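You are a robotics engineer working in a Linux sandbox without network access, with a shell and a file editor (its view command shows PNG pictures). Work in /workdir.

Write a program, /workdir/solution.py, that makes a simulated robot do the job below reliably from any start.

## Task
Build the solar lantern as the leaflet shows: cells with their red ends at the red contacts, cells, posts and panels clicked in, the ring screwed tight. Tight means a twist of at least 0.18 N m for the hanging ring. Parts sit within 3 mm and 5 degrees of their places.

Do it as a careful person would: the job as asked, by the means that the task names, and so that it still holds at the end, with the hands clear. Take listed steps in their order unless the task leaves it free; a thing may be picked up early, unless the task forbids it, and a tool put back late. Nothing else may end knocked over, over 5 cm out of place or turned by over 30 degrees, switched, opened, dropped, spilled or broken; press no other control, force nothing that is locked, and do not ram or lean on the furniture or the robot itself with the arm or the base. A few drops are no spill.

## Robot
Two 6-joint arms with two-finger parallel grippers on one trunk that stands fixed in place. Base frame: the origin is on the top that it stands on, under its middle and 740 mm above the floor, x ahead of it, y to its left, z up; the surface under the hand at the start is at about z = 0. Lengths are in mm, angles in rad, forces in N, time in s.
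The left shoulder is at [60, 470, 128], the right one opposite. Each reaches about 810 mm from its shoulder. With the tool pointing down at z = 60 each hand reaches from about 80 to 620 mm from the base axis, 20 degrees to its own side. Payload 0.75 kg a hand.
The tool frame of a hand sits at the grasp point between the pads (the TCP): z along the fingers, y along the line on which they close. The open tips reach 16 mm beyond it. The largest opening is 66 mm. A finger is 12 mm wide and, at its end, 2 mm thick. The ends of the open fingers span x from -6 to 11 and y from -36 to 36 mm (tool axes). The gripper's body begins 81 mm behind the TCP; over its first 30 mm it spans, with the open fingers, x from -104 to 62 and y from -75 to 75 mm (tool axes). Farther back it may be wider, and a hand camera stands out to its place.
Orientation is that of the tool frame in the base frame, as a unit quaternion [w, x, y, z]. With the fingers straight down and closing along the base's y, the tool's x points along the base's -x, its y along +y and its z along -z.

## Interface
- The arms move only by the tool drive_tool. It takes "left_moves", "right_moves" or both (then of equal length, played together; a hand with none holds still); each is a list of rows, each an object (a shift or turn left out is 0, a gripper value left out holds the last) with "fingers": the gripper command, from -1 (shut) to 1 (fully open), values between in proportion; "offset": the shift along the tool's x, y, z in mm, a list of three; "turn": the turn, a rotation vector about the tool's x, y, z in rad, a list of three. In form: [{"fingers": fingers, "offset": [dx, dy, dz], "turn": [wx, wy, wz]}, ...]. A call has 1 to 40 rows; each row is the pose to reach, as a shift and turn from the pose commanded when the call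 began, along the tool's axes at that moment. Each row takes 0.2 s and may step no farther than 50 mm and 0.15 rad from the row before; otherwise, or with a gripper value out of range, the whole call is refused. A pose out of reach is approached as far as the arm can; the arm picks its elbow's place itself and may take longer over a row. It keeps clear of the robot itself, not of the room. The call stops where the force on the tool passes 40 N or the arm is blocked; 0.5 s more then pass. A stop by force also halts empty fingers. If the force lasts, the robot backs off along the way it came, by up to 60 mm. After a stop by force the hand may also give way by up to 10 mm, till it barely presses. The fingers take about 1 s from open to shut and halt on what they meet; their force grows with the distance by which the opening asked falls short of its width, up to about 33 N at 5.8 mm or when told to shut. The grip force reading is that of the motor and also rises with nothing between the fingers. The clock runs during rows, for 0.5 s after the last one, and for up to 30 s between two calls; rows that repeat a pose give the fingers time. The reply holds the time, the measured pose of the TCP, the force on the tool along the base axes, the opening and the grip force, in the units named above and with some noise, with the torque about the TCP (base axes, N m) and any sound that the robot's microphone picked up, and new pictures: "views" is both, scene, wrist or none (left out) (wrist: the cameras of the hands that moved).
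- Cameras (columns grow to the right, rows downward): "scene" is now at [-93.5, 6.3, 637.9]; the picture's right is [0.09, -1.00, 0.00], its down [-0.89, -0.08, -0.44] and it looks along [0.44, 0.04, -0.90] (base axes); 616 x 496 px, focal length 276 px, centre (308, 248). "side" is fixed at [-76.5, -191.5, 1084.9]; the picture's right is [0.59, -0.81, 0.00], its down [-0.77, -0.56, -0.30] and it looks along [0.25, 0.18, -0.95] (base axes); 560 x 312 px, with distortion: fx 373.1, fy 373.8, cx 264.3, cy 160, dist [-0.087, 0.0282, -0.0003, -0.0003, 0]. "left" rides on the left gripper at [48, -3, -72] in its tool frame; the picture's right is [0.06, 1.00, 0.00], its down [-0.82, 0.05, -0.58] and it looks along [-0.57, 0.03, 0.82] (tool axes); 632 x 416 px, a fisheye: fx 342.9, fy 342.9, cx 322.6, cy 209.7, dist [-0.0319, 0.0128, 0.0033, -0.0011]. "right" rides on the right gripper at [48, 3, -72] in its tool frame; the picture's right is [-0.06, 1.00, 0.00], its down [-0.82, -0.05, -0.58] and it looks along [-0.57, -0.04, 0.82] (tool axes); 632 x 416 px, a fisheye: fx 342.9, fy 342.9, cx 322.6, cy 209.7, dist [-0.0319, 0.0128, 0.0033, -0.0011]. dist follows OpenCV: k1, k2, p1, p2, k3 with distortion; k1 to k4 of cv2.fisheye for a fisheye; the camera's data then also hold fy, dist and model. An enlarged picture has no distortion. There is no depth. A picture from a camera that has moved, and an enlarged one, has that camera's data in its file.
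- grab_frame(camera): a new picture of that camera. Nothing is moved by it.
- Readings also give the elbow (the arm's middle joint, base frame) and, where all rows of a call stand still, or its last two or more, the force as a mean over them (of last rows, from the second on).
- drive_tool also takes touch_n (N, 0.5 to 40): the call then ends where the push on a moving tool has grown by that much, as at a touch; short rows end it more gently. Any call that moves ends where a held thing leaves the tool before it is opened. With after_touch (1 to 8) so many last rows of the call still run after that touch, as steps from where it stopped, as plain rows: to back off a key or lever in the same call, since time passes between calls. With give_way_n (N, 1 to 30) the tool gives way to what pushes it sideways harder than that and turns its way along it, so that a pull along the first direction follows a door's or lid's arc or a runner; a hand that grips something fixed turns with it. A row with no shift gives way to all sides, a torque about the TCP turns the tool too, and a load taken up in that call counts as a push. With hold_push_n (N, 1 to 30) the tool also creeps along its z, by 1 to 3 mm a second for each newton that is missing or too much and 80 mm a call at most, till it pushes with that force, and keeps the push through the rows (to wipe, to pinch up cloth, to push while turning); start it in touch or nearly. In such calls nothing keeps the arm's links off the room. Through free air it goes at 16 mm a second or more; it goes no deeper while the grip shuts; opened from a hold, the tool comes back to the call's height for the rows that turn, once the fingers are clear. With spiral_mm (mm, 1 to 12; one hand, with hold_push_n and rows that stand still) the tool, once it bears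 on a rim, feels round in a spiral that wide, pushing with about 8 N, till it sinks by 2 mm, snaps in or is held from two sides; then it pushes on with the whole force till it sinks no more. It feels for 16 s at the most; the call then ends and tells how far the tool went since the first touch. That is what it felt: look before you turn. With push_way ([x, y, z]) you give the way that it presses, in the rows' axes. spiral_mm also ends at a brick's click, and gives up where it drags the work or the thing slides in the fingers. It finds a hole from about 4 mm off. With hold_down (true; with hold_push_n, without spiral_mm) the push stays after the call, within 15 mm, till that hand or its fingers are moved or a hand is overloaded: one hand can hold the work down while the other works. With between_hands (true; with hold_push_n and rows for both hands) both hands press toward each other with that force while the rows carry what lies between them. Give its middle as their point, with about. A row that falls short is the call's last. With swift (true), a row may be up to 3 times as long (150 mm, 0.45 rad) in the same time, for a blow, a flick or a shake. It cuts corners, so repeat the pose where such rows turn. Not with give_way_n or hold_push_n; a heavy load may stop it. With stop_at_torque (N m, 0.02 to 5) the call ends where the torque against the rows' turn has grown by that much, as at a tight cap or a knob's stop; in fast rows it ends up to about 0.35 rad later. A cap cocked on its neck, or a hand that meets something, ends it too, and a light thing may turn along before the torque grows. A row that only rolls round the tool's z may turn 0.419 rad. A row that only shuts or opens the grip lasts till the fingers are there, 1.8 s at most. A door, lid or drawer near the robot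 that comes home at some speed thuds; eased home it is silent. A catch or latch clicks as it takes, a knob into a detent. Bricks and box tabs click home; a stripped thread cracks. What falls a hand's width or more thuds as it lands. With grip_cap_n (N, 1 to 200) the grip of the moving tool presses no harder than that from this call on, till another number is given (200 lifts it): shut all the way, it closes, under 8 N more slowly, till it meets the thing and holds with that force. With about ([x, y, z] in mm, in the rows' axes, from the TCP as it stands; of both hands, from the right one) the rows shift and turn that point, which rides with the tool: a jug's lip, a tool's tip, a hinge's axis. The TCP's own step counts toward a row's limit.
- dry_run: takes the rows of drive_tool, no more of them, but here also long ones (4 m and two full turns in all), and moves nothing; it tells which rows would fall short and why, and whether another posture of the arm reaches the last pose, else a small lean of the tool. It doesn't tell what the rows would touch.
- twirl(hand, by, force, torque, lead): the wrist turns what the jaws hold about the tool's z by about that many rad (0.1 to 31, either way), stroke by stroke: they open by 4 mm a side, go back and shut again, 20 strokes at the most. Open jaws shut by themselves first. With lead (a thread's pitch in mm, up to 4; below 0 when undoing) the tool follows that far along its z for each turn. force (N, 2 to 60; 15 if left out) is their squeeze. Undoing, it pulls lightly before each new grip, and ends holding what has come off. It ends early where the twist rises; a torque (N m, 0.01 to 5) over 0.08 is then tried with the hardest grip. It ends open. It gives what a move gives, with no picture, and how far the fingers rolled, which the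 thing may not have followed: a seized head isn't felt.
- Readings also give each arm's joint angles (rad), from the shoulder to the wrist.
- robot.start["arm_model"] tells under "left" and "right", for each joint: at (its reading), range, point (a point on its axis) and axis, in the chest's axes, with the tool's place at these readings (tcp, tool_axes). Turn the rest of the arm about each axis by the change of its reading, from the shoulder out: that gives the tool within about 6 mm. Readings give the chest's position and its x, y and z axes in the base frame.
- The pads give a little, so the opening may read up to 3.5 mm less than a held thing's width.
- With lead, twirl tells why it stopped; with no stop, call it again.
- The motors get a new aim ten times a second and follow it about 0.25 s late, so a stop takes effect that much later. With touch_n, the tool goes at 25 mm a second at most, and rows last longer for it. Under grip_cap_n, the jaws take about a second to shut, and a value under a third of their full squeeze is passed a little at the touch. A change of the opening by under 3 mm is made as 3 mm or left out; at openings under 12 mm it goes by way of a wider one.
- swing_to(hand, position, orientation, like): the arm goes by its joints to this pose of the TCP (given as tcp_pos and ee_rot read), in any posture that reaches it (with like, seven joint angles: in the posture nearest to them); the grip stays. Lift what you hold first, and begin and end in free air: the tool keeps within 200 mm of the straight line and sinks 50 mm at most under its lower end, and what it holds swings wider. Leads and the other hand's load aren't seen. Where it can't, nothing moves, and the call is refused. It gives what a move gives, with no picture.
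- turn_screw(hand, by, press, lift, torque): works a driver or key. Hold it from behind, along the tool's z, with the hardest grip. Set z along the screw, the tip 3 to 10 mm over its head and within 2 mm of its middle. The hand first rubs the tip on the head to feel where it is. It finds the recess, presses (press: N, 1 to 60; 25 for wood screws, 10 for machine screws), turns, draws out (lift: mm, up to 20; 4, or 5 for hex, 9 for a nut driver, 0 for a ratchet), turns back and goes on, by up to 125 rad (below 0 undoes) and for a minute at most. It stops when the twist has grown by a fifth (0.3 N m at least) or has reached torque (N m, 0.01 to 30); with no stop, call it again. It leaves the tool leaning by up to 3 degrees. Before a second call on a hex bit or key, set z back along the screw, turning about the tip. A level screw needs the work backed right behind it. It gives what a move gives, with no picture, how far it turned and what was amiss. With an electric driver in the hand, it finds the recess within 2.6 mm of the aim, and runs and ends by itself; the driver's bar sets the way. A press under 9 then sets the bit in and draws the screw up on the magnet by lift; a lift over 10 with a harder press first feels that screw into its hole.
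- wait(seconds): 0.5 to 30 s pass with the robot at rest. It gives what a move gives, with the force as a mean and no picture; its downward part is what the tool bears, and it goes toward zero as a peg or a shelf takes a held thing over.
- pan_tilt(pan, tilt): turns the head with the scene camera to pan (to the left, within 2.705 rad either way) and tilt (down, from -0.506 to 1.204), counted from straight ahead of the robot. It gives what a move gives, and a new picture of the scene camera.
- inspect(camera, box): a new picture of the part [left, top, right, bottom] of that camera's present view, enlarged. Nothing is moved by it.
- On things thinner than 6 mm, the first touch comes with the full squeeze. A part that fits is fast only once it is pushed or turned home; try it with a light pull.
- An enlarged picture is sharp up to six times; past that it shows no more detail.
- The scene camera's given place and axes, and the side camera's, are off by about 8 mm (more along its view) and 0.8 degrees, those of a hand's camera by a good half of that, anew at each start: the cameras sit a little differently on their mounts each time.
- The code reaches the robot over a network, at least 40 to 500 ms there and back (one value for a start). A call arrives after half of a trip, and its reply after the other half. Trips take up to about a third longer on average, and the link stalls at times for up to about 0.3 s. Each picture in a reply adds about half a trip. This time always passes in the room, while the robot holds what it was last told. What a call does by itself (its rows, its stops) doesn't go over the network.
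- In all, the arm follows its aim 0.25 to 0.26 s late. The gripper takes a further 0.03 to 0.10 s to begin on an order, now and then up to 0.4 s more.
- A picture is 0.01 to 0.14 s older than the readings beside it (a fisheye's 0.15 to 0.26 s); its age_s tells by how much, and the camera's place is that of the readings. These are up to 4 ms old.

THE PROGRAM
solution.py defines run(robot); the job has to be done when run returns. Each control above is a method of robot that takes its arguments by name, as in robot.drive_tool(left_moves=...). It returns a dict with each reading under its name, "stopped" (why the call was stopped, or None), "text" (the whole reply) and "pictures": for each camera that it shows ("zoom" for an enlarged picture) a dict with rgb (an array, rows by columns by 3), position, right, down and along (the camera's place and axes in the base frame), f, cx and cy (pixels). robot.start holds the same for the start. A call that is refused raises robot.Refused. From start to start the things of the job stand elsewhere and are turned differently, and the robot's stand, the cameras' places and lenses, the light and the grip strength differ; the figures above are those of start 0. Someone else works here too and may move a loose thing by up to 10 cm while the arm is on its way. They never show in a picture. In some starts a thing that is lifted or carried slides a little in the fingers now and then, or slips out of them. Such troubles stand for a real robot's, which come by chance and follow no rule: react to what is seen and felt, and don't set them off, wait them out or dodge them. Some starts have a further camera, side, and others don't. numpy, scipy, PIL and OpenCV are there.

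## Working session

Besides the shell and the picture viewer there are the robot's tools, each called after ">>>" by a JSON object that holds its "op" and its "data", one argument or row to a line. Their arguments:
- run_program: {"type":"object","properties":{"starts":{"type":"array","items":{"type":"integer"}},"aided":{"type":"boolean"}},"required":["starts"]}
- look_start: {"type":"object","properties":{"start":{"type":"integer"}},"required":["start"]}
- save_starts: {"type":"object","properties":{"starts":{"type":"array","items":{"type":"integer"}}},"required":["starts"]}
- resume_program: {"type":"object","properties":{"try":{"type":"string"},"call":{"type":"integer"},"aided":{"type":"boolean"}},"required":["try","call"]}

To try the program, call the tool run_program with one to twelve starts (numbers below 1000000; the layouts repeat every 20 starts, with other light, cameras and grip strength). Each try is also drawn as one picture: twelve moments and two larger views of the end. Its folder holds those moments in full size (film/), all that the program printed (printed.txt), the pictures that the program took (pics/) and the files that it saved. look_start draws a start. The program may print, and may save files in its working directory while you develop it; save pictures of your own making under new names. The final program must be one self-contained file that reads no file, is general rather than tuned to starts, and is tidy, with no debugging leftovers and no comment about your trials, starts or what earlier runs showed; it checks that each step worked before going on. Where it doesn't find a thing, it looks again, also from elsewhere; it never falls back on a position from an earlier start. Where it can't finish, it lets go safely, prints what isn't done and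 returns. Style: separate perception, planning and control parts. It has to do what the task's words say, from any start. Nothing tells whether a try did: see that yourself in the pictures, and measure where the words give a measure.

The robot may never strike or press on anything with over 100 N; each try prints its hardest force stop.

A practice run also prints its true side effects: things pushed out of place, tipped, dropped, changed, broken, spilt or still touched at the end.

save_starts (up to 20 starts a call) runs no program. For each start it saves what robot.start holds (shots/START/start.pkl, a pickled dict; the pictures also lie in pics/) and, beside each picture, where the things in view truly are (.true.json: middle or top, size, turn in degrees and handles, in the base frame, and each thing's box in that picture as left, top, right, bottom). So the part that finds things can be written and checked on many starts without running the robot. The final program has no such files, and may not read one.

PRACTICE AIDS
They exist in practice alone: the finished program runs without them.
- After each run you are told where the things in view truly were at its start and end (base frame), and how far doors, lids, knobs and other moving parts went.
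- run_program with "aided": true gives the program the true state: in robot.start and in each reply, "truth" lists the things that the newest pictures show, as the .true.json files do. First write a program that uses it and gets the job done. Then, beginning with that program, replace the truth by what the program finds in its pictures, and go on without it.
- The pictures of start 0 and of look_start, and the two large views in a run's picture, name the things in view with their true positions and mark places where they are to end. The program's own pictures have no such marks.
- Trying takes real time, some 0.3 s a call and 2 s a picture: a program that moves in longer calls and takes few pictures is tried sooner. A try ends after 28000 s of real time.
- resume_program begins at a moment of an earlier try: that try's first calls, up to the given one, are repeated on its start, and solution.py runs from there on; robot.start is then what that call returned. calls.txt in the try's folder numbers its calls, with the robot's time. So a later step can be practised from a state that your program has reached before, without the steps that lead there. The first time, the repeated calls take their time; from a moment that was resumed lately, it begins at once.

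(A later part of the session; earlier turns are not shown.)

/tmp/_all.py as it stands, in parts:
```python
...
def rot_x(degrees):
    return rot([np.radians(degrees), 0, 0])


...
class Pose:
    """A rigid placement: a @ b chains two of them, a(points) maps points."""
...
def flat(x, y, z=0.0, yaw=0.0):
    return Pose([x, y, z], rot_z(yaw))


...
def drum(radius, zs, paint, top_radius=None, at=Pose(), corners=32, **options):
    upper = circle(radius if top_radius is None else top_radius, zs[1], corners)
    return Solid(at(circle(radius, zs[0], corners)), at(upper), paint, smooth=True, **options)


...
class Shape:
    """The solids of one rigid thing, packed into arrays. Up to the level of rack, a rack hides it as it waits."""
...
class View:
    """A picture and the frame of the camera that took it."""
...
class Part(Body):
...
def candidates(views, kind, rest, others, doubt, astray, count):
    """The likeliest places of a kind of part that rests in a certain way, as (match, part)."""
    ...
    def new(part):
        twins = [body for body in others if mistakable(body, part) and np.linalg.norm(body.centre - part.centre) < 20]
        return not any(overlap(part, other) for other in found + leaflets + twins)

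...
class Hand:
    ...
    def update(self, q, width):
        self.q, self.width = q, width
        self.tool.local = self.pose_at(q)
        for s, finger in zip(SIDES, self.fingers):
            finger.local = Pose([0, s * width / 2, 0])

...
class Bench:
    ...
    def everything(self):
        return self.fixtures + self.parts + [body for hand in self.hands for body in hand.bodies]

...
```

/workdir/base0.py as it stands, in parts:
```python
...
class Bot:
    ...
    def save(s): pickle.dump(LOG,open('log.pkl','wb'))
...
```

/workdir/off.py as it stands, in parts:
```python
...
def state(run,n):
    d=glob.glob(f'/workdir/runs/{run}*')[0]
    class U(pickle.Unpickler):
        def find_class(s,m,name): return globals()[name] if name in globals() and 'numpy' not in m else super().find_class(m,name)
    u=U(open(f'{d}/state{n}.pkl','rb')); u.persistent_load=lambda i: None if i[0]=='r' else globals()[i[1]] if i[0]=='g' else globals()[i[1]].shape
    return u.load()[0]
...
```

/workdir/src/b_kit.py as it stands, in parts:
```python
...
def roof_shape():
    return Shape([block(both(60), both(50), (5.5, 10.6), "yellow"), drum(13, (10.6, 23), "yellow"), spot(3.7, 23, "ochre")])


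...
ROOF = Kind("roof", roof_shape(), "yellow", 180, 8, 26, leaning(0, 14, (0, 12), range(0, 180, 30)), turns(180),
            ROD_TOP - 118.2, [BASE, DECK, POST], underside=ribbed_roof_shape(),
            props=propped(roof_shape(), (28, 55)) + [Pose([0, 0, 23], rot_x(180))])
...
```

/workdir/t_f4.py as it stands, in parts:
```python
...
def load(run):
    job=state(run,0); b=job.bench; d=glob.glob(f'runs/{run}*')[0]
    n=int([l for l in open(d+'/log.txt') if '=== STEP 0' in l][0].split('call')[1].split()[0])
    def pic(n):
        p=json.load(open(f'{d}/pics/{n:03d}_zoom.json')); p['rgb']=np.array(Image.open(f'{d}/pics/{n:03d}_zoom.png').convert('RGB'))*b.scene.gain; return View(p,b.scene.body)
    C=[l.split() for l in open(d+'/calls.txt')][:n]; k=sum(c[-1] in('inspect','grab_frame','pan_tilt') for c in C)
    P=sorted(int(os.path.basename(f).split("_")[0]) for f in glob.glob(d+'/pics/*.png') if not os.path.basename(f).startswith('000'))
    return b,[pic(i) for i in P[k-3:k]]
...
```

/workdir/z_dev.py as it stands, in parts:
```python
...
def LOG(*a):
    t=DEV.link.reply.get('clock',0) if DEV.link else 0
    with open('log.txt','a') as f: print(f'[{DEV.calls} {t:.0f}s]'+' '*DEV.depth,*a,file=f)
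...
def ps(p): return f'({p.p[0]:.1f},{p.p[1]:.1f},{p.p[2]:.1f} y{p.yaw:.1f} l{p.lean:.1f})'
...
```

```bash
cd /workdir && cat src/h_job.py
```

```text
# ---------------------------------------------------------------- the job

PATIENCE = 10           # setbacks in a row before the job is given up
TIGHT = 0.28            # N m more than it takes to run the ring down
PITCH = 1.0             # mm a turn
LIGHT_GRIP, FULL_GRIP = 3.0, 200.0      # N
FIRMEST = 33.0          # N, short of the force at which the arm stops itself
PROBES = [np.zeros(3)] * 2 + [rot_z(a) @ [r, 0, 0] for r in (0.8, 1.5) for a in (0, 180, 90, -90)]


@contextlib.contextmanager
def noting(hand, goal):
    """Keep in mind a pose that a hand fails to get to."""
    try:
        yield
    except Setback:
        hand.failures.append(goal)
        raise


class Builder:
    """Takes the leaflet's steps in turn, and picks up the thread after a setback."""

    def __init__(self, bench):
        self.bench = bench
        self.done = self.setbacks = self.probes = 0
        self.unheard = 0    # clicks that are still owed after all pressing
        self.twists = []

    def build(self):
        while self.done < len(STEPS) and self.setbacks < PATIENCE:
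            try:
                if self.setbacks:
                    self.recover()
                if not self.bench.ready:
                    self.bench.prepare(self.setbacks)
                self.install(*STEPS[self.done])
                self.done, self.setbacks, self.probes = self.done + 1, 0, 0
            except MISHAPS as setback:
                print(f"Step {self.done + 1}: {setback}.")
                self.setbacks += 1

    def finish(self):
        """Set down whatever is still held, and clear the hands."""
        for hand in self.bench.hands:
            for action in (self.put_away, self.withdraw, self.bench.park):
                with contextlib.suppress(*MISHAPS):
                    action(hand)

    def recover(self):
        bench = self.bench
        for hand in bench.hands:
            part = hand.load
            if part and (part is bench.base or self.setbacks % 3 == 0):
                self.give_up_grip(hand)
            if not hand.load:
                self.withdraw(hand)
                bench.park(hand)
            elif self.setbacks > 1 or part.kind in PANES:
                with contextlib.suppress(Setback):
                    self.draw_out(hand)
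                    bench.park(hand)
        if bench.ready:
            bench.find_lantern()
            if not any(hand.load for hand in bench.hands):
                bench.survey(*STEPS[self.done])

    def withdraw(self, hand):
        """Back an empty hand away from whatever it is close to."""
        arm = self.bench.arms[hand]
        if not hand.load and self.bench.room(hand).clearance(hand.pieces(hand.tool.pose)) < 12:
            arm.jaws(hand.width + 6)
            with contextlib.suppress(Setback):
                arm.slide(backed(hand.tool.pose, 30))

    def give_up_grip(self, hand):
        """A pane would topple if it were let go, so it is gripped anew in the hand; any other part is set down."""
        (self.square_up if hand.load.kind in PANES else self.put_away)(hand)

    def put_away(self, hand):
        """Set a held part down on the bare work top."""
        bench, part = self.bench, hand.load
        if part is bench.base:
            self.set_down(hand, flat(*part.pose.p[:2], BASE.rest, part.pose.yaw))
        elif part:
            self.carry(hand, self.resting_place(hand))

    def resting_place(self, hand):
        self.draw_out(hand)
        place = plan_rest(hand, self.bench.room(hand), self.bench.spots(hand.load))
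        if not place:
            raise Setback(f"there is no room to set the {hand.load.kind.name} down")
        return place

    def square_up(self, hand):
        """Press a held pane on the work top in a light grip, so that the fingers slide back to where they should hold it."""
        arm, pane = self.bench.arms[hand], hand.load
        place = self.resting_place(hand)
        grips = [Pose(R=R) @ grip for grip in pane.kind.grips for R in pane.kind.alike]
        grip = min(grips, key=lambda grip: stride(grip, hand.grip))
        arm.travel(self.bench.room(hand), place.raised(10) @ hand.grip)
        arm.slide(place.raised(-2) @ hand.grip, free=False)
        try:
            arm.squeeze(LIGHT_GRIP)
            arm.slide(place.raised(-5) @ grip, 3.0, free=False)
            arm.relax()
        finally:
            arm.squeeze(FULL_GRIP)
        hand.hold(pane, as_gripped(hand, place, grip))
        arm.slide(hand.tool.pose.raised(15))

    def install(self, kind, seat):
        bench = self.bench
        part = bench.seated(kind, seat)
        if not part:
            hand = next((hand for hand in bench.hands if hand.load), None) or self.fetch(kind, seat)
            part = hand.load
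            self.fasten(hand, self.insert(hand, seat))
        elif kind is RING and not self.tight():
            self.fasten(self.regrip(part), part.local)
        self.secure(part)

    def stand_lantern(self):
        """Set the lantern where both hands reach it with ease."""
        bench, base = self.bench, self.bench.base
        stand = plan_stand(base, bench.surroundings(base) + bench.trays)
        if gap(stand, base.pose)[0] < 12 or bench.lantern([ROOF]):
            return
        hand = bench.nearest_hand(base.pose.p)
        room = Room([body for body in bench.fixtures + bench.parts if body is not base])
        grasp = plan_grasp(hand, room, base, ways_to_take(hand, room, base, BASE.grips), stand, 0)
        if grasp:
            self.grasp(base, grasp)
            arm = bench.arms[hand]
            arm.slide(hand.tool.pose.raised(9), free=False)
            arm.slide(stand.raised(9) @ hand.grip, 6.0, free=False)
            self.set_down(hand, stand)
            views = [bench.look(hand, corners_of([base])), bench.scene.view(corners_of([base]))]
            bench.fit_lantern([(view, bench.lantern()) for view in views], 6.0, {})

    def fetch(self, kind, seat):
        """Take up a part, in a grip that serves to fit it. Returns the hand."""
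        bench = self.bench
        self.stand_lantern()
        if not bench.loose(kind):
            bench.search(kind)
        part = min(bench.loose(kind), key=lambda part: abs(part.pose.p[1]))
        if bench.lost.pop(kind, None) is not None and kind not in PANES:
            bench.examine(part)
        for _ in range(3):
            situation = bench.hands, Room(bench.surroundings(part)), part, bench.base.pose @ seat
            grasp = plan_fitting(*situation)
            if grasp:
                self.take(part, grasp)
                return grasp.hand
            detour = plan_detour(*situation, bench.spots(part)) or plan_turn(*situation, bench.spots(part))
            if not detour:
                break
            self.take(part, detour)
            self.carry(detour.hand, detour.put)
        flip = part.upturned and plan_flip(bench.hands, Room(bench.surroundings(part)), part)
        if flip:
            self.turn_over(part, flip)
        bench.lose(part)
        if self.setbacks and not flip and kind not in PANES and not bench.on_lantern(part):
            self.drag(part)
        bench.forget_failures()
        raise Setback(f"there is no way to take the {kind.name} to its seat")

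    def regrip(self, part):
        """Take hold of a part where it sits. Returns the hand."""
        bench = self.bench
        grasp = plan_fitting(bench.hands, Room(bench.surroundings(part)), part, part.pose)
        if not grasp:
            raise Setback(f"there is no way to take hold of the {part.kind.name}")
        self.grasp(part, grasp)
        return grasp.hand

    def grasp(self, part, grasp):
        bench, hand, kind = self.bench, grasp.hand, part.kind
        arm = bench.arms[hand]
        bench.make_way(hand)
        part.local = part.local @ grasp.take
        for _ in range(3):
            with noting(hand, part.pose @ grasp.grip):
                arm.travel(bench.room(hand), backed(part.pose @ grasp.grip, 45))
            arm.jaws(widest(hand, Room(bench.lantern()), kind.width + 12))
            if bench.locate(hand, part) < 10:
                break
        goal = part.pose @ grasp.grip
        with noting(hand, goal):
            if ease(hand, Room(bench.surroundings(part)), taking(kind, goal), 2.0) < 0:
                raise Setback(f"the {kind.name} can't be taken as planned")
            arm.jaws(kind.width + 12)
            arm.slide(backed(goal, 20))
            arm.settle(goal, FINGERTIP)
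        grip = as_gripped(hand, part.pose, grasp.grip)
        if not max(kind.width - 5, 0.5) < arm.jaws(0) < kind.width + 2:
            bench.snags.append(Body(snag_shape(), hand.tool.pose))
            raise Setback(f"the grip missed the {kind.name}")
        hand.hold(part, grip)
        bench.forget_failures()

    def take(self, part, grasp):
        self.grasp(part, grasp)
        for pose in way_out(grasp.hand, part):
            self.bench.arms[grasp.hand].slide(pose)
        self.draw_out(grasp.hand)
        if part.kind not in PANES:
            with contextlib.suppress(Setback):
                self.bench.check_grip(grasp.hand)

    def draw_out(self, hand):
        """Lift a held part straight up till it is clear of everything, as far as the arm reaches."""
        lifts = [hand.tool.pose.raised(rise) for rise in range(headroom(self.bench.room(hand), hand.load), 0, -5)]
        highest = next(filter(hand.reaches, lifts), None)
        if highest:
            self.bench.arms[hand].slide(highest, free=False)

    def carry(self, hand, place):
        self.bench.arms[hand].travel(self.bench.room(hand), place.raised(10) @ hand.grip)
        self.set_down(hand, place)

    def set_down(self, hand, place):
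        arm = self.bench.arms[hand]
        arm.slide(place.raised(3) @ hand.grip, free=False)
        arm.slide(place.raised(-3) @ hand.grip, free=False)
        arm.relax()
        self.let_go(hand, None, Pose([*hand.load.pose.p[:2], place.p[2]], place.R))

    def let_go(self, hand, parent, local):
        arm, part = self.bench.arms[hand], hand.load
        arm.jaws(part.kind.width + (12 if parent is None else SLACK if part.kind.width > 10 else 8))
        hand.load, part.parent, part.local = None, parent, local
        arm.slide(backed(hand.tool.pose, next((way for way in (40, 30) if hand.reaches(backed(hand.tool.pose, way))), 20)))
        arm.jaws(part.kind.width + 25)

    def insert(self, hand, seat):
        """Bring the held part down into its seat. Returns the seat, turned as the part lies in it."""
        bench, kind = self.bench, hand.load.kind
        self.draw_out(hand)
        if kind in PANES:
            bench.show_pane(hand)
        place = plan_approach(hand, bench.room(hand), bench.base.pose @ seat)
        if not place:
            part, grip = hand.load, hand.grip
            self.give_up_grip(hand)
            if not hand.load:
                hand.failures += [part.pose @ Pose(R=R) @ grip for R in kind.alike]
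            raise Setback(f"the {kind.name} can't be fitted as it was held")
        seat = bench.base.pose.inv() @ place
        bench.arms[hand].travel(bench.room(hand), self.over(hand, seat, kind.entry + kind.hover))
        if not any(self.enter(hand, seat) for _ in range(1 if kind in PANES else 3)):
            raise Setback(f"the {kind.name} doesn't enter")
        if not any(self.lower(hand, seat) for _ in range(3)):
            raise Setback(f"the {kind.name} doesn't go home")
        return seat

    def over(self, hand, seat, height):
        """The tool's pose that holds its part so high over a seat."""
        return (self.bench.base.pose @ seat).raised(height) @ hand.grip

    def height(self, hand, seat):
        """How high the held part is over a seat."""
        return hand.load.pose.p[2] - (self.bench.base.pose @ seat).p[2]

    def size_up(self, hand, seat):
        """From over its seat, see how the part lies in the fingers and where the lantern stands."""
        bench, kind = self.bench, hand.load.kind
        if kind in PANES:
            # Beside the lantern, the pane's lower end shows against the bare work top.
            arm, room, outward = bench.arms[hand], bench.room(hand), bench.base.pose.R @ seat.p * [1, 1, 0]
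            beside = [hand.tool.pose.shifted(way) for way in (32 * unit(outward), -2 * outward - 40 * unit(outward))]
            route = next(filter(None, (plan_route(hand, room, pose) for pose in beside)), None)
            if route:
                arm.go(route)
            bench.check_pane(hand)
            arm.travel(room, self.over(hand, seat, kind.entry + kind.hover))
        else:
            bench.check_grip(hand)
        bench.sight(hand, 3.0, grip_too=kind not in PANES)
        if kind in PANES and self.setbacks % 2 == 0 and bench.in_scene(hand.load) < 0.35:
            raise Setback(f"the {kind.name} has slid in the fingers")

    def enter(self, hand, seat):
        """Aim the held part just over where it meets the lantern, and dip it. Returns whether it went in."""
        bench, kind = self.bench, hand.load.kind
        arm, probe = bench.arms[hand], PROBES[self.probes % len(PROBES)]

        def aim():
            return self.over(hand, seat, kind.entry).shifted(probe), hand.grip.inv().p

        def entered():
            return kind is PANEL or kind.entry - self.height(hand, seat) > (2.8 if kind in (CELL, POST, RING) else 3.9)

        self.size_up(hand, seat)
        for _ in range(3):
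            arm.hover(*aim(), 11)
            arm.dip(*aim(), 7)
            if bench.sight(hand, 1.0) < 2.5:
                break
        arm.dip(*aim(), 3.5)
        self.probes += 1
        for depth in (4.5, 7):
            arm.dip(*aim(), -depth)
            if entered():
                return True
        if kind in ON_THE_ROD:
            arm.stir(hand.grip.inv().p, 2.2)
            if entered():
                return True
        arm.slide(hand.tool.pose.raised(kind.entry + kind.hover - self.height(hand, seat)), free=False)
        return False

    def lower(self, hand, seat):
        """Take a part that has entered down to its seat. Returns whether it got there."""
        arm, kind = self.bench.arms[hand], hand.load.kind
        # A pane is let go just short of its seat, since pushing it there would lever the posts.
        last = 4 if kind in PANES else -3
        stages = [kind.entry - depth for depth in (12, 35, 70) if 20 < kind.entry - depth < self.height(hand, seat)]
        for height in stages + [10] * (kind.entry > 15):
            arm.slide(self.over(hand, seat, height), free=False)
            if kind in ON_THE_ROD and self.height(hand, seat) > height + 3.5:
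                arm.stir(hand.grip.inv().p, 2.2)
            if self.height(hand, seat) > height + 6:
                raise Setback(f"the {kind.name} sticks")
        if kind in (DECK, ROOF):
            self.bench.check_grip(hand)
            self.bench.sight(hand, 1.5)
        arm.slide(self.over(hand, seat, last), free=False)
        # Pictures come without sounds, so nothing may be about to click while they are taken.
        arm.relax()
        self.bench.sight(hand, 1.5)
        return self.height(hand, seat) < kind.proud

    def fasten(self, hand, seat):
        """Click or screw the held part in, as it needs, and let go of it."""
        bench, part = self.bench, hand.load
        try:
            if part.kind is RING:
                self.screw(hand)
            elif part.kind in (CELL, POST) and bench.link.clicks <= self.clicks_due():
                self.press_home(hand, hand.grip.inv().p, part.kind.click)
        finally:
            if hand.load:
                pose = bench.base.pose.inv() @ part.pose
                self.let_go(hand, bench.base, flat(0, 0, pose.p[2], pose.yaw) if part.kind is RING else seat)

    def clicks_due(self):
        return sum(part.kind.click > 0 for part in self.bench.lantern()) - self.unheard

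    def press_home(self, hand, point, hardest):
        """Press ever harder till a click is heard."""
        arm, link = self.bench.arms[hand], self.bench.link
        start, snaps, drift = hand.tool.pose(point), link.snaps, np.zeros(2)
        for force in np.arange(6, hardest + 1, 4):
            felt = arm.press(force, point, -1.5 * drift)
            drift = (hand.tool.pose(point) - start)[:2]
            if link.snaps > snaps or felt > FIRMEST or np.linalg.norm(drift) > 4:
                break
        arm.relax()

    def secure(self, latest):
        """If a click is owed, press on the fits till it is heard; the part that was put in last comes first."""
        bench, link = self.bench, self.bench.link
        fits = [part for part in bench.lantern() if part is latest and part.kind.click or part.kind is POST]
        for part in sorted(fits, key=lambda part: np.linalg.norm(part.centre - latest.centre)) * 2:
            if link.clicks < self.clicks_due():
                self.push(part)
        if link.clicks < self.clicks_due() and latest.kind.click and self.setbacks < 4:
            latest.attach(None)
            raise Setback(f"the {latest.kind.name} doesn't click")
        self.unheard += self.clicks_due() - link.clicks

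    def push(self, part):
        """Press on a part, or on what covers it, with the shut fingertips."""
        bench = self.bench
        hand = self.touch(summit(bench.lantern(), part.centre))
        if hand:
            if bench.link.clicks < self.clicks_due():
                self.press_home(hand, FINGERTIP, part.kind.click)
            bench.arms[hand].slide(hand.tool.pose.raised(25))

    def turn_over(self, part, flip):
        """Take an upturned plate by its edge, tip it up, roll it over, and let it down again."""
        bench, hand = self.bench, flip.hand
        arm = bench.arms[hand]
        bench.make_way(hand)
        with noting(hand, part.pose @ flip.slanted):
            arm.travel(bench.room(hand), backed(part.pose @ flip.slanted, 45))
            arm.jaws(40)
            bench.locate(hand, part)
            (low, high), (down, over) = flip.poses(part, 0), flip.poses(part, 180)
            arm.jaws(EDGE_OPENING)
            arm.slide(backed(low, 20))
            arm.settle(low, FINGERTIP)
            if not 6 < arm.jaws(0) < EDGE_OPENING - 3:
                raise Setback(f"the grip missed the {part.kind.name}'s edge")
        hand.hold(part, flip.level)
        arm.slide(high.raised(20), free=False, via=[high])
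        arm.travel(bench.room(hand), over.raised(20))
        arm.slide(over.raised(-10), free=False)
        arm.jaws(EDGE_OPENING)
        hand.drop()
        arm.slide(down.raised(2), 6.0, free=False)
        arm.slide(backed(down.raised(2), 40))

    def drag(self, part):
        """Draw a part that lies in a tight corner into the open, with the shut fingertips on it or in its hollow."""
        bench = self.bench
        middle = part.pose(HOOP) if part.kind is RING else part.centre
        point = summit([part], middle)
        if point is None:
            point = np.r_[middle[:2], max(corners_of([part])[:, 2].min(), 0) + 3]
        for way in ways_to_drag(part, bench.surroundings(part) + bench.trays)[:4]:
            hand = self.touch(point, way)
            if hand:
                bench.arms[hand].drag(way)
                bench.arms[hand].slide(hand.tool.pose.raised(25))
                return

    def touch(self, point, way=np.zeros(3)):
        """Set the shut fingertips of a hand on a point, with room to go some way from there. Returns the hand, or None."""
        bench = self.bench
        for hand in sorted(bench.hands, key=lambda hand: np.linalg.norm(hand.tool.pose.p - point)):
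            arm = bench.arms[hand]
            bench.make_way(hand)
            arm.jaws(0)
            pose = plan_push(hand, bench.room(hand), point, way)
            if pose:
                with noting(hand, pose):
                    arm.travel(bench.room(hand), pose.raised(20))
                    arm.settle(pose.raised(5), FINGERTIP)
                    arm.slide(pose.raised(-2), free=False)
                return hand
        return None

    def rise(self):
        """By how much the ring's twist has grown over what it takes to run it down."""
        return self.twists[-1] - np.median(self.twists) if self.twists else 0.0

    def tight(self):
        return self.rise() > TIGHT

    def screw(self, hand):
        """Run the ring down, half a turn to a stroke, and tighten it while pressing the lantern to the work top."""
        arm, start = self.bench.arms[hand], hand.load.pose.p[2]
        turned = bearing = pressed = 0.0
        while not self.tight():
            if turned > 9 * 2 * np.pi or bearing > 2.4:
                raise Setback("the ring doesn't get tight")
            if arm.roll_left() < 0.1:
                self.wind_back(hand, start - PITCH * turned / (2 * np.pi))
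                pressed = 0.0
            force, step = (12 + 4 * min(self.setbacks, 3), 0.3) if self.rise() > 0.08 else (4, 0.8)
            if force > pressed:
                arm.press(force, hand.grip.inv().p)
                pressed = force
            step = min(step, arm.roll_left())
            self.twists.append(arm.roll(step, pause=5))
            turned, bearing = turned + step, (bearing + step) * (self.rise() > 0.12)
        arm.relax()
        self.bench.find_lantern()

    def wind_back(self, hand, height):
        """Open, turn back by half a turn, and take the ring again, upright over the lantern's axis."""
        bench, arm, ring = self.bench, self.bench.arms[hand], hand.load
        arm.relax()
        arm.jaws(50)
        arm.roll(-np.pi)
        bench.follow_lantern()
        place = flat(*bench.base.pose.p[:2], height, ring.pose.yaw)
        hand.hold(ring, RING.grips[0])
        arm.settle(place @ hand.grip, FINGERTIP)
        arm.jaws(0)


def run(robot):
    builder = Builder(Bench(robot))
    builder.build()
    builder.finish()
    undone = [kind.name for kind, _ in STEPS[builder.done:]]
    if undone:
        print("Not done: " + ", ".join(undone) + ".")
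    if builder.unheard > 0:
        print(f"{builder.unheard} of the click fits did not take.")
    if not undone and builder.unheard <= 0:
        print(f"The lantern is built; the ring took a twist of {builder.rise():.2f} N m.")
```

```bash
cd /workdir && d=$(ls -d runs/065*); echo $d; ls $d $d/pics | head -80; grep -n "" $d/log.txt | tail -60 | cut -c1-220
```

```text
runs/065_start145
runs/065_start145:
calls.txt
film
film.png
k
log.txt
o
pics
printed.txt
solution.py
state13.pkl
state13r1.pkl
state13r2.pkl
state13r3.pkl

runs/065_start145/pics:
685_zoom.json
685_zoom.png
686_zoom.json
686_zoom.png
693_right.json
693_right.png
694_zoom.json
694_zoom.png
699_zoom.json
699_zoom.png
700_zoom.json
700_zoom.png
701_zoom.json
701_zoom.png
702_zoom.json
702_zoom.png
703_zoom.json
703_zoom.png
704_zoom.json
704_zoom.png
705_scene.json
705_scene.png
709_zoom.json
709_zoom.png
710_zoom.json
710_zoom.png
712_zoom.json
712_zoom.png
713_zoom.json
713_zoom.png
714_zoom.json
714_zoom.png
715_zoom.json
715_zoom.png
716_zoom.json
716_zoom.png
717_zoom.json
717_zoom.png
721_zoom.json
721_zoom.png
722_zoom.json
722_zoom.png
727_zoom.json
727_zoom.png
728_zoom.json
728_zoom.png
736_zoom.json
736_zoom.png
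737_zoom.json
737_zoom.png
738_zoom.json
738_zoom.png
739_zoom.json
739_zoom.png
743_zoom.json
743_zoom.png
744_zoom.json
744_zoom.png
752_zoom.json
752_zoom.png
94:[665 1084s]   confirm roof 0.00
95:[666 1084s]   found 1 of 1 [13, 14, 15, 16] roof(210.1,-206.9,16.0 y49.2 l0.5)
96:[666 1084s] === STEP 13 call 666 real 92 setbacks 2
97:[666 1084s] > install roof (0.0,0.0,118.2 y0.0 l0.0)
98:[666 1084s]  > fetch roof (0.0,0.0,118.2 y0.0 l0.0)
99:[666 1084s]   > examine roof
100:[668 1121s]    > locate right roof 10
101:[671 1122s]     track roof [17, 18] 0.83/376 0.86/298 | 0.82/372 0.86/297 | 0.82/374 0.86/298 | 0.82/374 0.86/298  => 0.8 -0.0 -0.6 |0.1 0.1 0.1
102:[671 1122s]    < locate 0.98 
103:[671 1122s]   > take roof Grasp
104:[671 1122s]    > grasp roof Grasp
105:[672 1127s]     < travel Room (203.5,-213.8,90.6 y-130.6 l168.3)  miss [-0.51  0.9   1.4 ][-0.05 -0.02  0.27] F[ 1.8 -0.4  3.1] w65.7
106:[673 1128s]     > locate right roof
107:[676 1129s]      track roof [19, 20] 0.89/509 0.91/245 | 0.83/477 0.70/186 | 0.87/496 0.91/243 | 0.86/490 0.91/244  => 0.0 0.1 0.4 |-0.1 0.2 -0.1
108:[676 1129s]     < locate 0.39 
109:[678 1133s]     < slide (206.9,-210.3,66.5 y-130.8 l168.1)  miss [0.04 0.7  0.12][0.16 0.02 0.16] F[-1.2  2.   4.1] w37.7
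110:[679 1135s]     < slide (209.7,-207.2,46.9 y-130.8 l168.1)  miss [ 0.48  0.38 -0.92][-0.03  0.04 -0.13] F[-0.2  2.7  1.7] w37.7
111:[680 1136s]     ! grasp the grip missed the roof
112:[680 1136s]    ! take the grip missed the roof
113:[680 1136s]   ! fetch the grip missed the roof
114:[680 1136s]  ! install the grip missed the roof
115:[680 1136s] === STEP 13r3 call 680
116:[680 1136s] > recover
117:[680 1136s]  > withdraw left
118:[680 1136s]  > withdraw right
119:[682 1139s]   < slide (206.0,-212.5,74.4 y-130.9 l168.3)  miss [ 0.41 -0.44 -0.16][ 0.05  0.18 -0.3 ] F[ 0.5 -0.5 -5.9] w6.0
120:[683 1144s]  < travel Room (340.0,-423.0,240.0 y-170.5 l180.0)  miss [ 0.01 -0.3   1.22][ 0.2  -0.1   0.09] F[-0.9  0.8 -3.8] w6.0
121:[683 1144s]  > find_lantern
122:[684 1144s]   track deck [21] 0.80/894 | 0.80/894 | 0.80/898  => 0.0 -0.0 0.2 |0.0 -0.0 0.0
123:[684 1144s]  > survey roof (0.0,0.0,118.2 y0.0 l0.0)
124:[687 1144s]   confirm solar panel 0.91
125:[687 1144s]   confirm solar panel 0.88
126:[687 1144s]   confirm seal 0.82
127:[687 1144s]   confirm ring 0.81
128:[687 1144s]   confirm roof 0.59
129:[687 1144s]   found 0 of 0 [22, 23, 24] 
130:[687 1144s] === STEP 13 call 687 real 119 setbacks 3
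131:[687 1144s] > install roof (0.0,0.0,118.2 y0.0 l0.0)
132:[687 1144s]  > fetch roof (0.0,0.0,118.2 y0.0 l0.0)
133:[687 1144s]   > take roof Grasp
134:[687 1144s]    > grasp roof Grasp
135:[688 1154s]     < travel Room (209.0,-204.7,90.8 y-40.8 l179.7)  miss [-0.62 -0.95 -0.2 ][-0.13 -0.12 -0.26] F[1.  0.6 4. ] w6.0
136:[689 1156s]     > locate right roof
137:[692 1157s]      track roof [25, 26] 0.85/303 0.95/221 | 0.85/302 0.94/219 | 0.86/305 0.92/216 | 0.85/302 0.94/221  => 0.3 -0.5 -0.2 |-0.5 -0.0 0.1
138:[692 1157s]     < locate 0.60 
139:[694 1162s]     < slide (208.8,-205.0,65.6 y-40.7 l179.7)  miss [-1.01 -0.33  0.32][-0.4  -0.18  0.22] F[0.6 1.6 2.7] w38.0
140:[695 1164s]     < slide (208.7,-205.0,45.6 y-40.7 l179.7)  miss [-0.09  0.14 -0.56][-0.23 -0.08 -0.04] F[-0.5  1.   3.2] w38.0
141:[696 1165s]     ! grasp the grip missed the roof
142:[696 1165s]    ! take the grip missed the roof
143:[696 1165s]   ! fetch the grip missed the roof
144:[696 1165s]  ! install the grip missed the roof
145:[696 1165s] > finish
146:[696 1165s]  > put_away left
147:[696 1165s]  > withdraw left
148:[696 1165s]  > put_away right
149:[696 1165s]  > withdraw right
150:[698 1168s]   < slide (208.9,-205.8,74.3 y-40.8 l179.4)  miss [ 0.02 -0.06 -1.17][-0.07  0.04 -0.06] F[ 0.8 -0.7 -4.4] w6.0
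151:[699 1174s]  < travel Room (340.0,-423.0,240.0 y-170.5 l180.0)  miss [-0.9  -0.79  1.04][ 0.05 -0.13  0.12] F[-2.2  1.  -5.2] w6.0
152:[700 1174s] TRUE base (196.0,22.0,0.0 y-101.0 l0.0) lantern base [0. 0.] z0.0 y0 t0; lantern deck [1. 1.] z24.0 y0 t0; led column [-0.  1.] z52.0 y-180 t0; mirror cone [1. 1.] z108.0 y-118 t0; wide frosted pane [  1.
153:[700 1174s] end call 700 real 129
```

```bash
cd /workdir && d=$(ls -d runs/065*); sed -n 40,95p $d/log.txt | cut -c1-200; python3 - <<'E'
from PIL import Image
import glob
d=glob.glob('/workdir/runs/065*')[0]
ims=[Image.open(f'{d}/pics/{n}_zoom.png').convert('RGB') for n in (721,722,727,728)]
print([i.size for i in ims])
W=sum(i.width for i in ims[:2]); H=max(i.height for i in ims)
m=Image.new('RGB',(W,2*H))
for k,i in enumerate(ims): m.paste(i,((k%2)*ims[0].width,(k//2)*H))
m.save('/workdir/v/a.png')
E
```

```text
[652 1047s]   confirm roof 0.00
[652 1047s]   confirm roof 0.00
[652 1047s]   confirm roof 0.00
[652 1047s]   confirm roof 0.00
[652 1047s]   confirm roof 0.00
[652 1047s]   confirm roof 0.01
[652 1047s]   confirm roof 0.00
[652 1047s]   confirm roof 0.00
[652 1047s]   confirm roof 0.00
[652 1047s]   confirm roof 0.00
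[652 1047s]   confirm roof 0.00
[652 1047s]   confirm roof 0.00
[652 1047s]   confirm roof 0.00
[653 1047s]   found 1 of 1 [6, 7, 8, 9] roof(206.3,-204.2,34.2 y56.6 l65.4)
[654 1047s]  LANDED [([210.0, -205.0, 20.0], 50.0, 180, [8.0, 31.0])] seen ['(206.3,-204.2,34.2 y56.6 l65.4)']
[654 1047s] === STEP 13 call 654 real 52 setbacks 1
[654 1047s] > install roof (0.0,0.0,118.2 y0.0 l0.0)
[654 1047s]  > fetch roof (0.0,0.0,118.2 y0.0 l0.0)
[654 1047s]   > examine roof
[656 1078s]    > locate right roof 10
[659 1079s]     track roof [10, 11] 0.05/18 0.59/208 | 0.47/202 0.15/53 | 0.06/22 0.61/212 | 0.10/37 0.04/14  => 1.0 0.2 -0.7 |0.6 0.1 -0.2
[659 1079s]     ! locate the roof is not where it was seen
[659 1079s]    ! examine the roof is not where it was seen
[659 1079s]   ! fetch the roof is not where it was seen
[659 1079s]  ! install the roof is not where it was seen
[659 1079s] === STEP 13r2 call 659
[659 1079s] > recover
[659 1079s]  > withdraw left
[659 1079s]  > withdraw right
[660 1084s]  < travel Room (340.0,-423.0,240.0 y-170.5 l180.0)  miss [-0.29 -0.5   0.63][ 0.01 -0.11  0.24] F[-5.4  0.5 -5. ] w65.7
[660 1084s]  > find_lantern
[661 1084s]   track deck [12] 0.81/907 | 0.81/907 | 0.81/907  => 0.2 -0.1 0.2 |0.1 -0.1 -0.1
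[661 1084s]  > survey roof (0.0,0.0,118.2 y0.0 l0.0)
[664 1084s]   confirm solar panel 0.91
[664 1084s]   confirm solar panel 0.88
[664 1084s]   confirm seal 0.82
[664 1084s]   confirm ring 0.82
[665 1084s]   confirm roof 0.00
[665 1084s]   confirm roof 0.00
[665 1084s]   confirm roof 0.00
[665 1084s]   confirm roof 0.00
[665 1084s]   confirm roof 0.00
[665 1084s]   confirm roof 0.00
[665 1084s]   confirm roof 0.00
[665 1084s]   confirm roof 0.00
[665 1084s]   confirm roof 0.00
[665 1084s]   confirm roof 0.00
[665 1084s]   confirm roof 0.01
[665 1084s]   confirm roof 0.00
[665 1084s]   confirm roof 0.00
[665 1084s]   confirm roof 0.00
[665 1084s]   confirm roof 0.00
[665 1084s]   confirm roof 0.00
[665 1084s]   confirm roof 0.00
[665 1084s]   confirm roof 0.00
[666 1084s]   found 1 of 1 [13, 14, 15, 16] roof(210.1,-206.9,16.0 y49.2 l0.5)
[(632, 632), (616, 496), (632, 632), (616, 496)]
```

View /workdir/v/a.png

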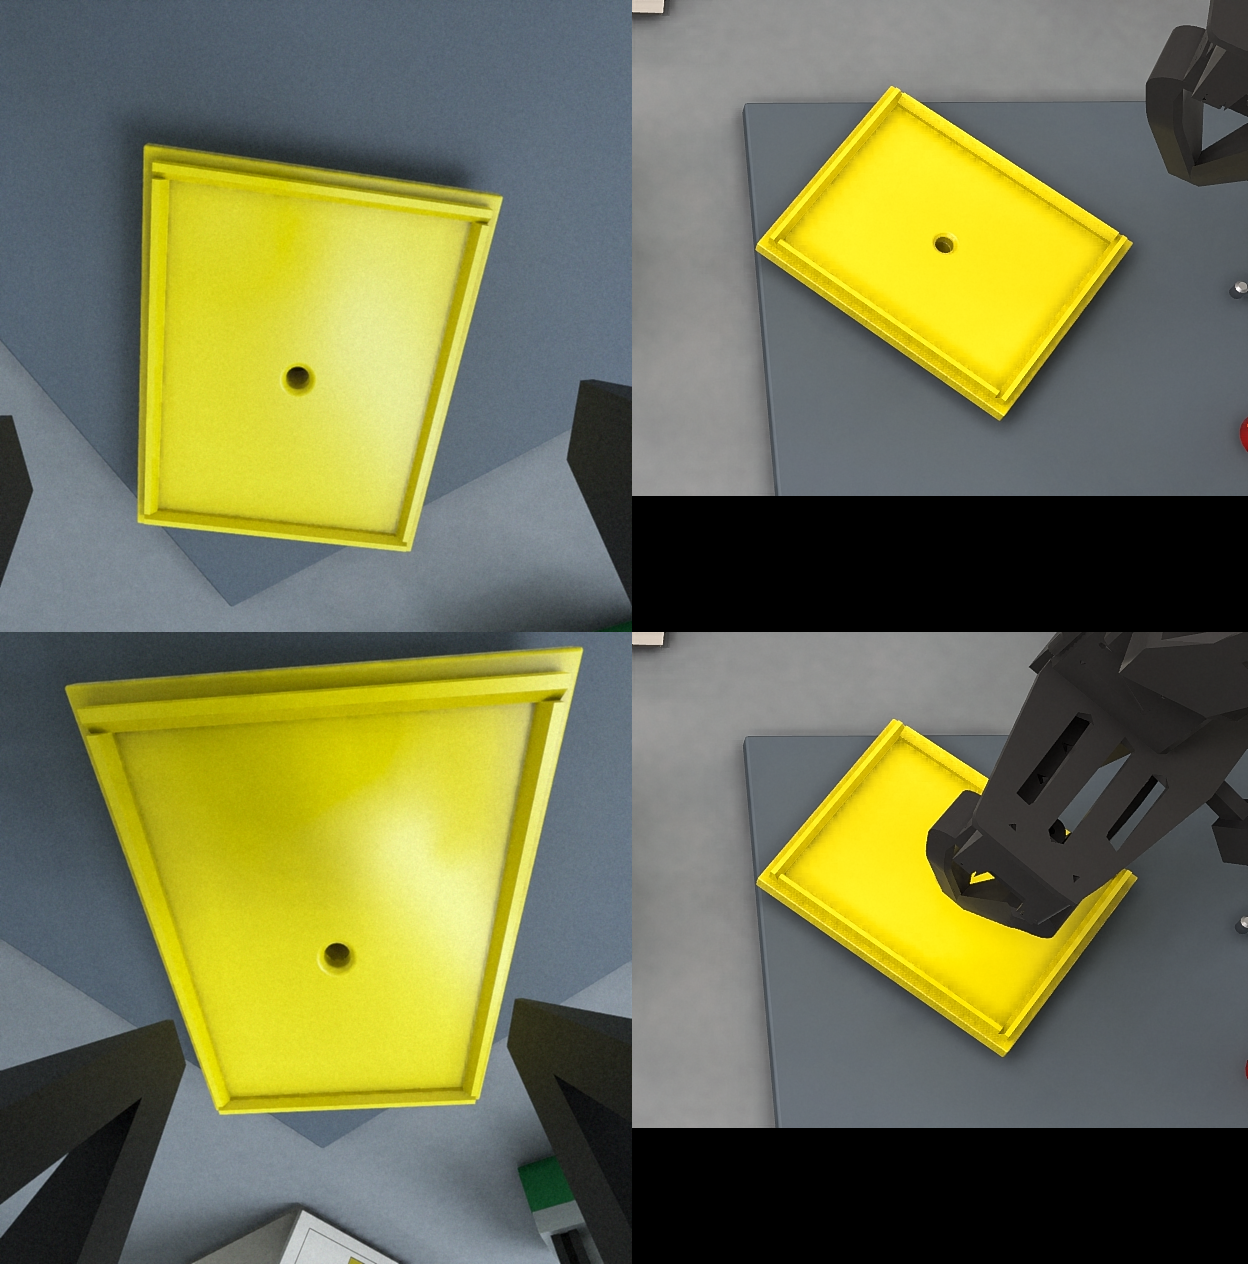

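```bash
cd /workdir && cat off.py && cat > t_up2.py <<'E'
exec(open('/workdir/off.py').read()); LOG=lambda *a:None
plain=Shape(roof_shape().solids+[drum(3.7, (5.45, 5.5), "ochre", corners=20, rims=(True, False))])
ribbed=ROOF.underside
for run,ks in (('065_start145',(6,7,8,9)),('060_start145',(6,7,8,10)),('061_start145',(6,7,8,10))):
    job=state(run,'13r1'); b=job.bench
    j0=state('057_start145',0)
    for h,h0 in zip(b.hands,j0.bench.hands): h.update(h0.q,h0.width)
    b.parts=[p for p in b.parts if p.kind is not ROOF]
    d=glob.glob(f'/workdir/runs/{run}*')[0]
    F=sorted((f for f in glob.glob(f'{d}/pics/*.png') if not os.path.basename(f).startswith('000_')),key=lambda f:int(os.path.basename(f).split('_')[0]))
    views=[]
    for k in ks:
        f=F[k-1]; j=json.load(open(f[:-3]+'json')); j.setdefault('f',j.get('fx')); views.append(View(dict(j,rgb=np.array(Image.open(f).convert('RGB'))*b.scene.gain),b.scene.body))
    others=b.everything(); print(run,[os.path.basename(F[k-1]) for k in ks])
    for name,under,rest in [('upright',ribbed,flat(0,0,8)),('ribbed',ribbed,Pose([0,0,27],rot_x(180))),('plain',plain,Pose([0,0,27],rot_x(180))),('plain31',plain,Pose([0,0,31],rot_x(180)))]:
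        ROOF.underside=under
        t=time.time(); r=candidates(views,ROOF,rest,others,0.7,True,6)
        print(name,f'{time.time()-t:.1f}s',[(round(float(m),2),ps(p.pose)) for m,p in sorted(r,key=lambda e:-e[0])[:2]],flush=True)
E
timeout 500 python3 t_up2.py
```

```text
"""offline: exec this, then job=state('019',15)"""
import sys,os,glob; sys.path.insert(0,'/workdir')
exec(open('/workdir/dev.py').read())
_keep=(Fit.refine,Fit.acquire,find_parts,match_ends)
exec(open('/workdir/z_dev.py').read()); Fit.refine,Fit.acquire,find_parts,match_ends=_keep
def state(run,n):
    d=glob.glob(f'/workdir/runs/{run}*')[0]
    class U(pickle.Unpickler):
        def find_class(s,m,name): return globals()[name] if name in globals() and 'numpy' not in m else super().find_class(m,name)
    u=U(open(f'{d}/state{n}.pkl','rb')); u.persistent_load=lambda i: None if i[0]=='r' else globals()[i[1]] if i[0]=='g' else globals()[i[1]].shape
    return u.load()[0]
def snap(path):
    class U(pickle.Unpickler):
        def find_class(s,m,name): return globals()[name] if name in globals() and 'numpy' not in m else super().find_class(m,name)
    u=U(open(path,'rb')); u.persistent_load=lambda i: None if i[0]=='r' else globals()[i[1]] if i[0]=='g' else globals()[i[1]].shape
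    return u.load()
Bench.track=_track; Fit.merit=_merit; Bench.fit_lantern=_fl
def pics(run,a,b,bench,cam=None):
    d=glob.glob(f'/workdir/runs/{run}*')[0]; out=[]; cam=cam or bench.scene
    for f in sorted(glob.glob(f'{d}/pics/*.png')):
        if a<=int(os.path.basename(f).split('_')[0])<=b:
            j=json.load(open(f[:-3]+'json')); j.setdefault('f',j.get('fx')); 
            out.append(View(dict(j,rgb=np.array(Image.open(f).convert('RGB'))*cam.gain),cam.body))
    return out
def pics_at(run,calls,cam):
    d=glob.glob(f'/workdir/runs/{run}*')[0]
    L=[l.split() for l in open(d+'/calls.txt') if l[0].isdigit()]
    idx=[int(l[0]) for l in L if l[3] in ('inspect','grab_frame','pan_tilt')]
    F=sorted((f for f in glob.glob(f'{d}/pics/*.png') if not os.path.basename(f).startswith('000_')),key=lambda f:int(os.path.basename(f).split('_')[0]))
    out=[]
    for c in calls:
        f=F[idx.index(c)]; j=json.load(open(f[:-3]+'json')); j.setdefault('f',j.get('fx'))
        out.append(View(dict(j,rgb=np.array(Image.open(f).convert('RGB'))*cam.gain),cam.body))
    return out
065_start145 ['700_zoom.png', '701_zoom.png', '702_zoom.png', '703_zoom.png']
upright 1.9s [(0.59, '(213.1,-208.9,10.1 y49.4 l1.6)'), (0.32, '(204.8,-220.5,8.0 y50.3 l2.6)')]
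ribbed 2.2s [(0.53, '(211.7,-207.9,27.8 y49.6 l179.2)'), (0.53, '(211.5,-207.7,28.2 y49.4 l179.7)')]
plain 1.9s [(0.67, '(211.8,-207.9,28.3 y49.3 l178.8)'), (0.33, '(195.7,-227.8,27.0 y49.3 l178.5)')]
plain31 1.9s [(0.67, '(210.5,-207.0,31.1 y49.2 l179.3)'), (0.33, '(196.2,-223.8,31.0 y49.2 l179.2)')]
060_start145 ['700_zoom.png', '701_zoom.png', '702_zoom.png', '704_zoom.png']
upright 2.8s [(0.71, '(208.7,-154.3,8.1 y76.2 l1.7)'), (0.37, '(202.4,-180.1,8.1 y76.5 l1.8)')]
ribbed 3.0s [(0.71, '(206.7,-153.7,27.1 y76.1 l179.7)'), (0.41, '(218.5,-146.3,27.1 y-13.9 l179.1)')]
plain 2.6s [(0.82, '(206.9,-153.7,27.1 y76.2 l178.9)'), (0.4, '(199.7,-183.1,27.1 y76.3 l178.8)')]
plain31 2.7s [(0.82, '(205.1,-153.2,30.8 y76.1 l179.6)'), (0.4, '(197.8,-182.4,31.0 y76.2 l179.6)')]
061_start145 ['700_zoom.png', '701_zoom.png', '702_zoom.png', '704_zoom.png']
upright 2.4s [(0.59, '(170.6,-199.1,10.4 y54.5 l1.4)'), (0.33, '(177.1,-192.3,8.0 y54.8 l2.0)')]
ribbed 2.6s [(0.64, '(170.0,-198.2,27.3 y54.6 l179.7)'), (0.28, '(157.9,-215.7,27.0 y55.0 l179.0)')]
plain 2.3s [(0.8, '(170.2,-198.3,27.3 y54.5 l179.0)'), (0.33, '(156.4,-218.0,27.0 y55.0 l178.5)')]
plain31 2.4s [(0.8, '(168.5,-197.5,31.0 y54.5 l179.7)'), (0.55, '(182.0,-194.8,31.0 y-35.4 l178.4)')]
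```

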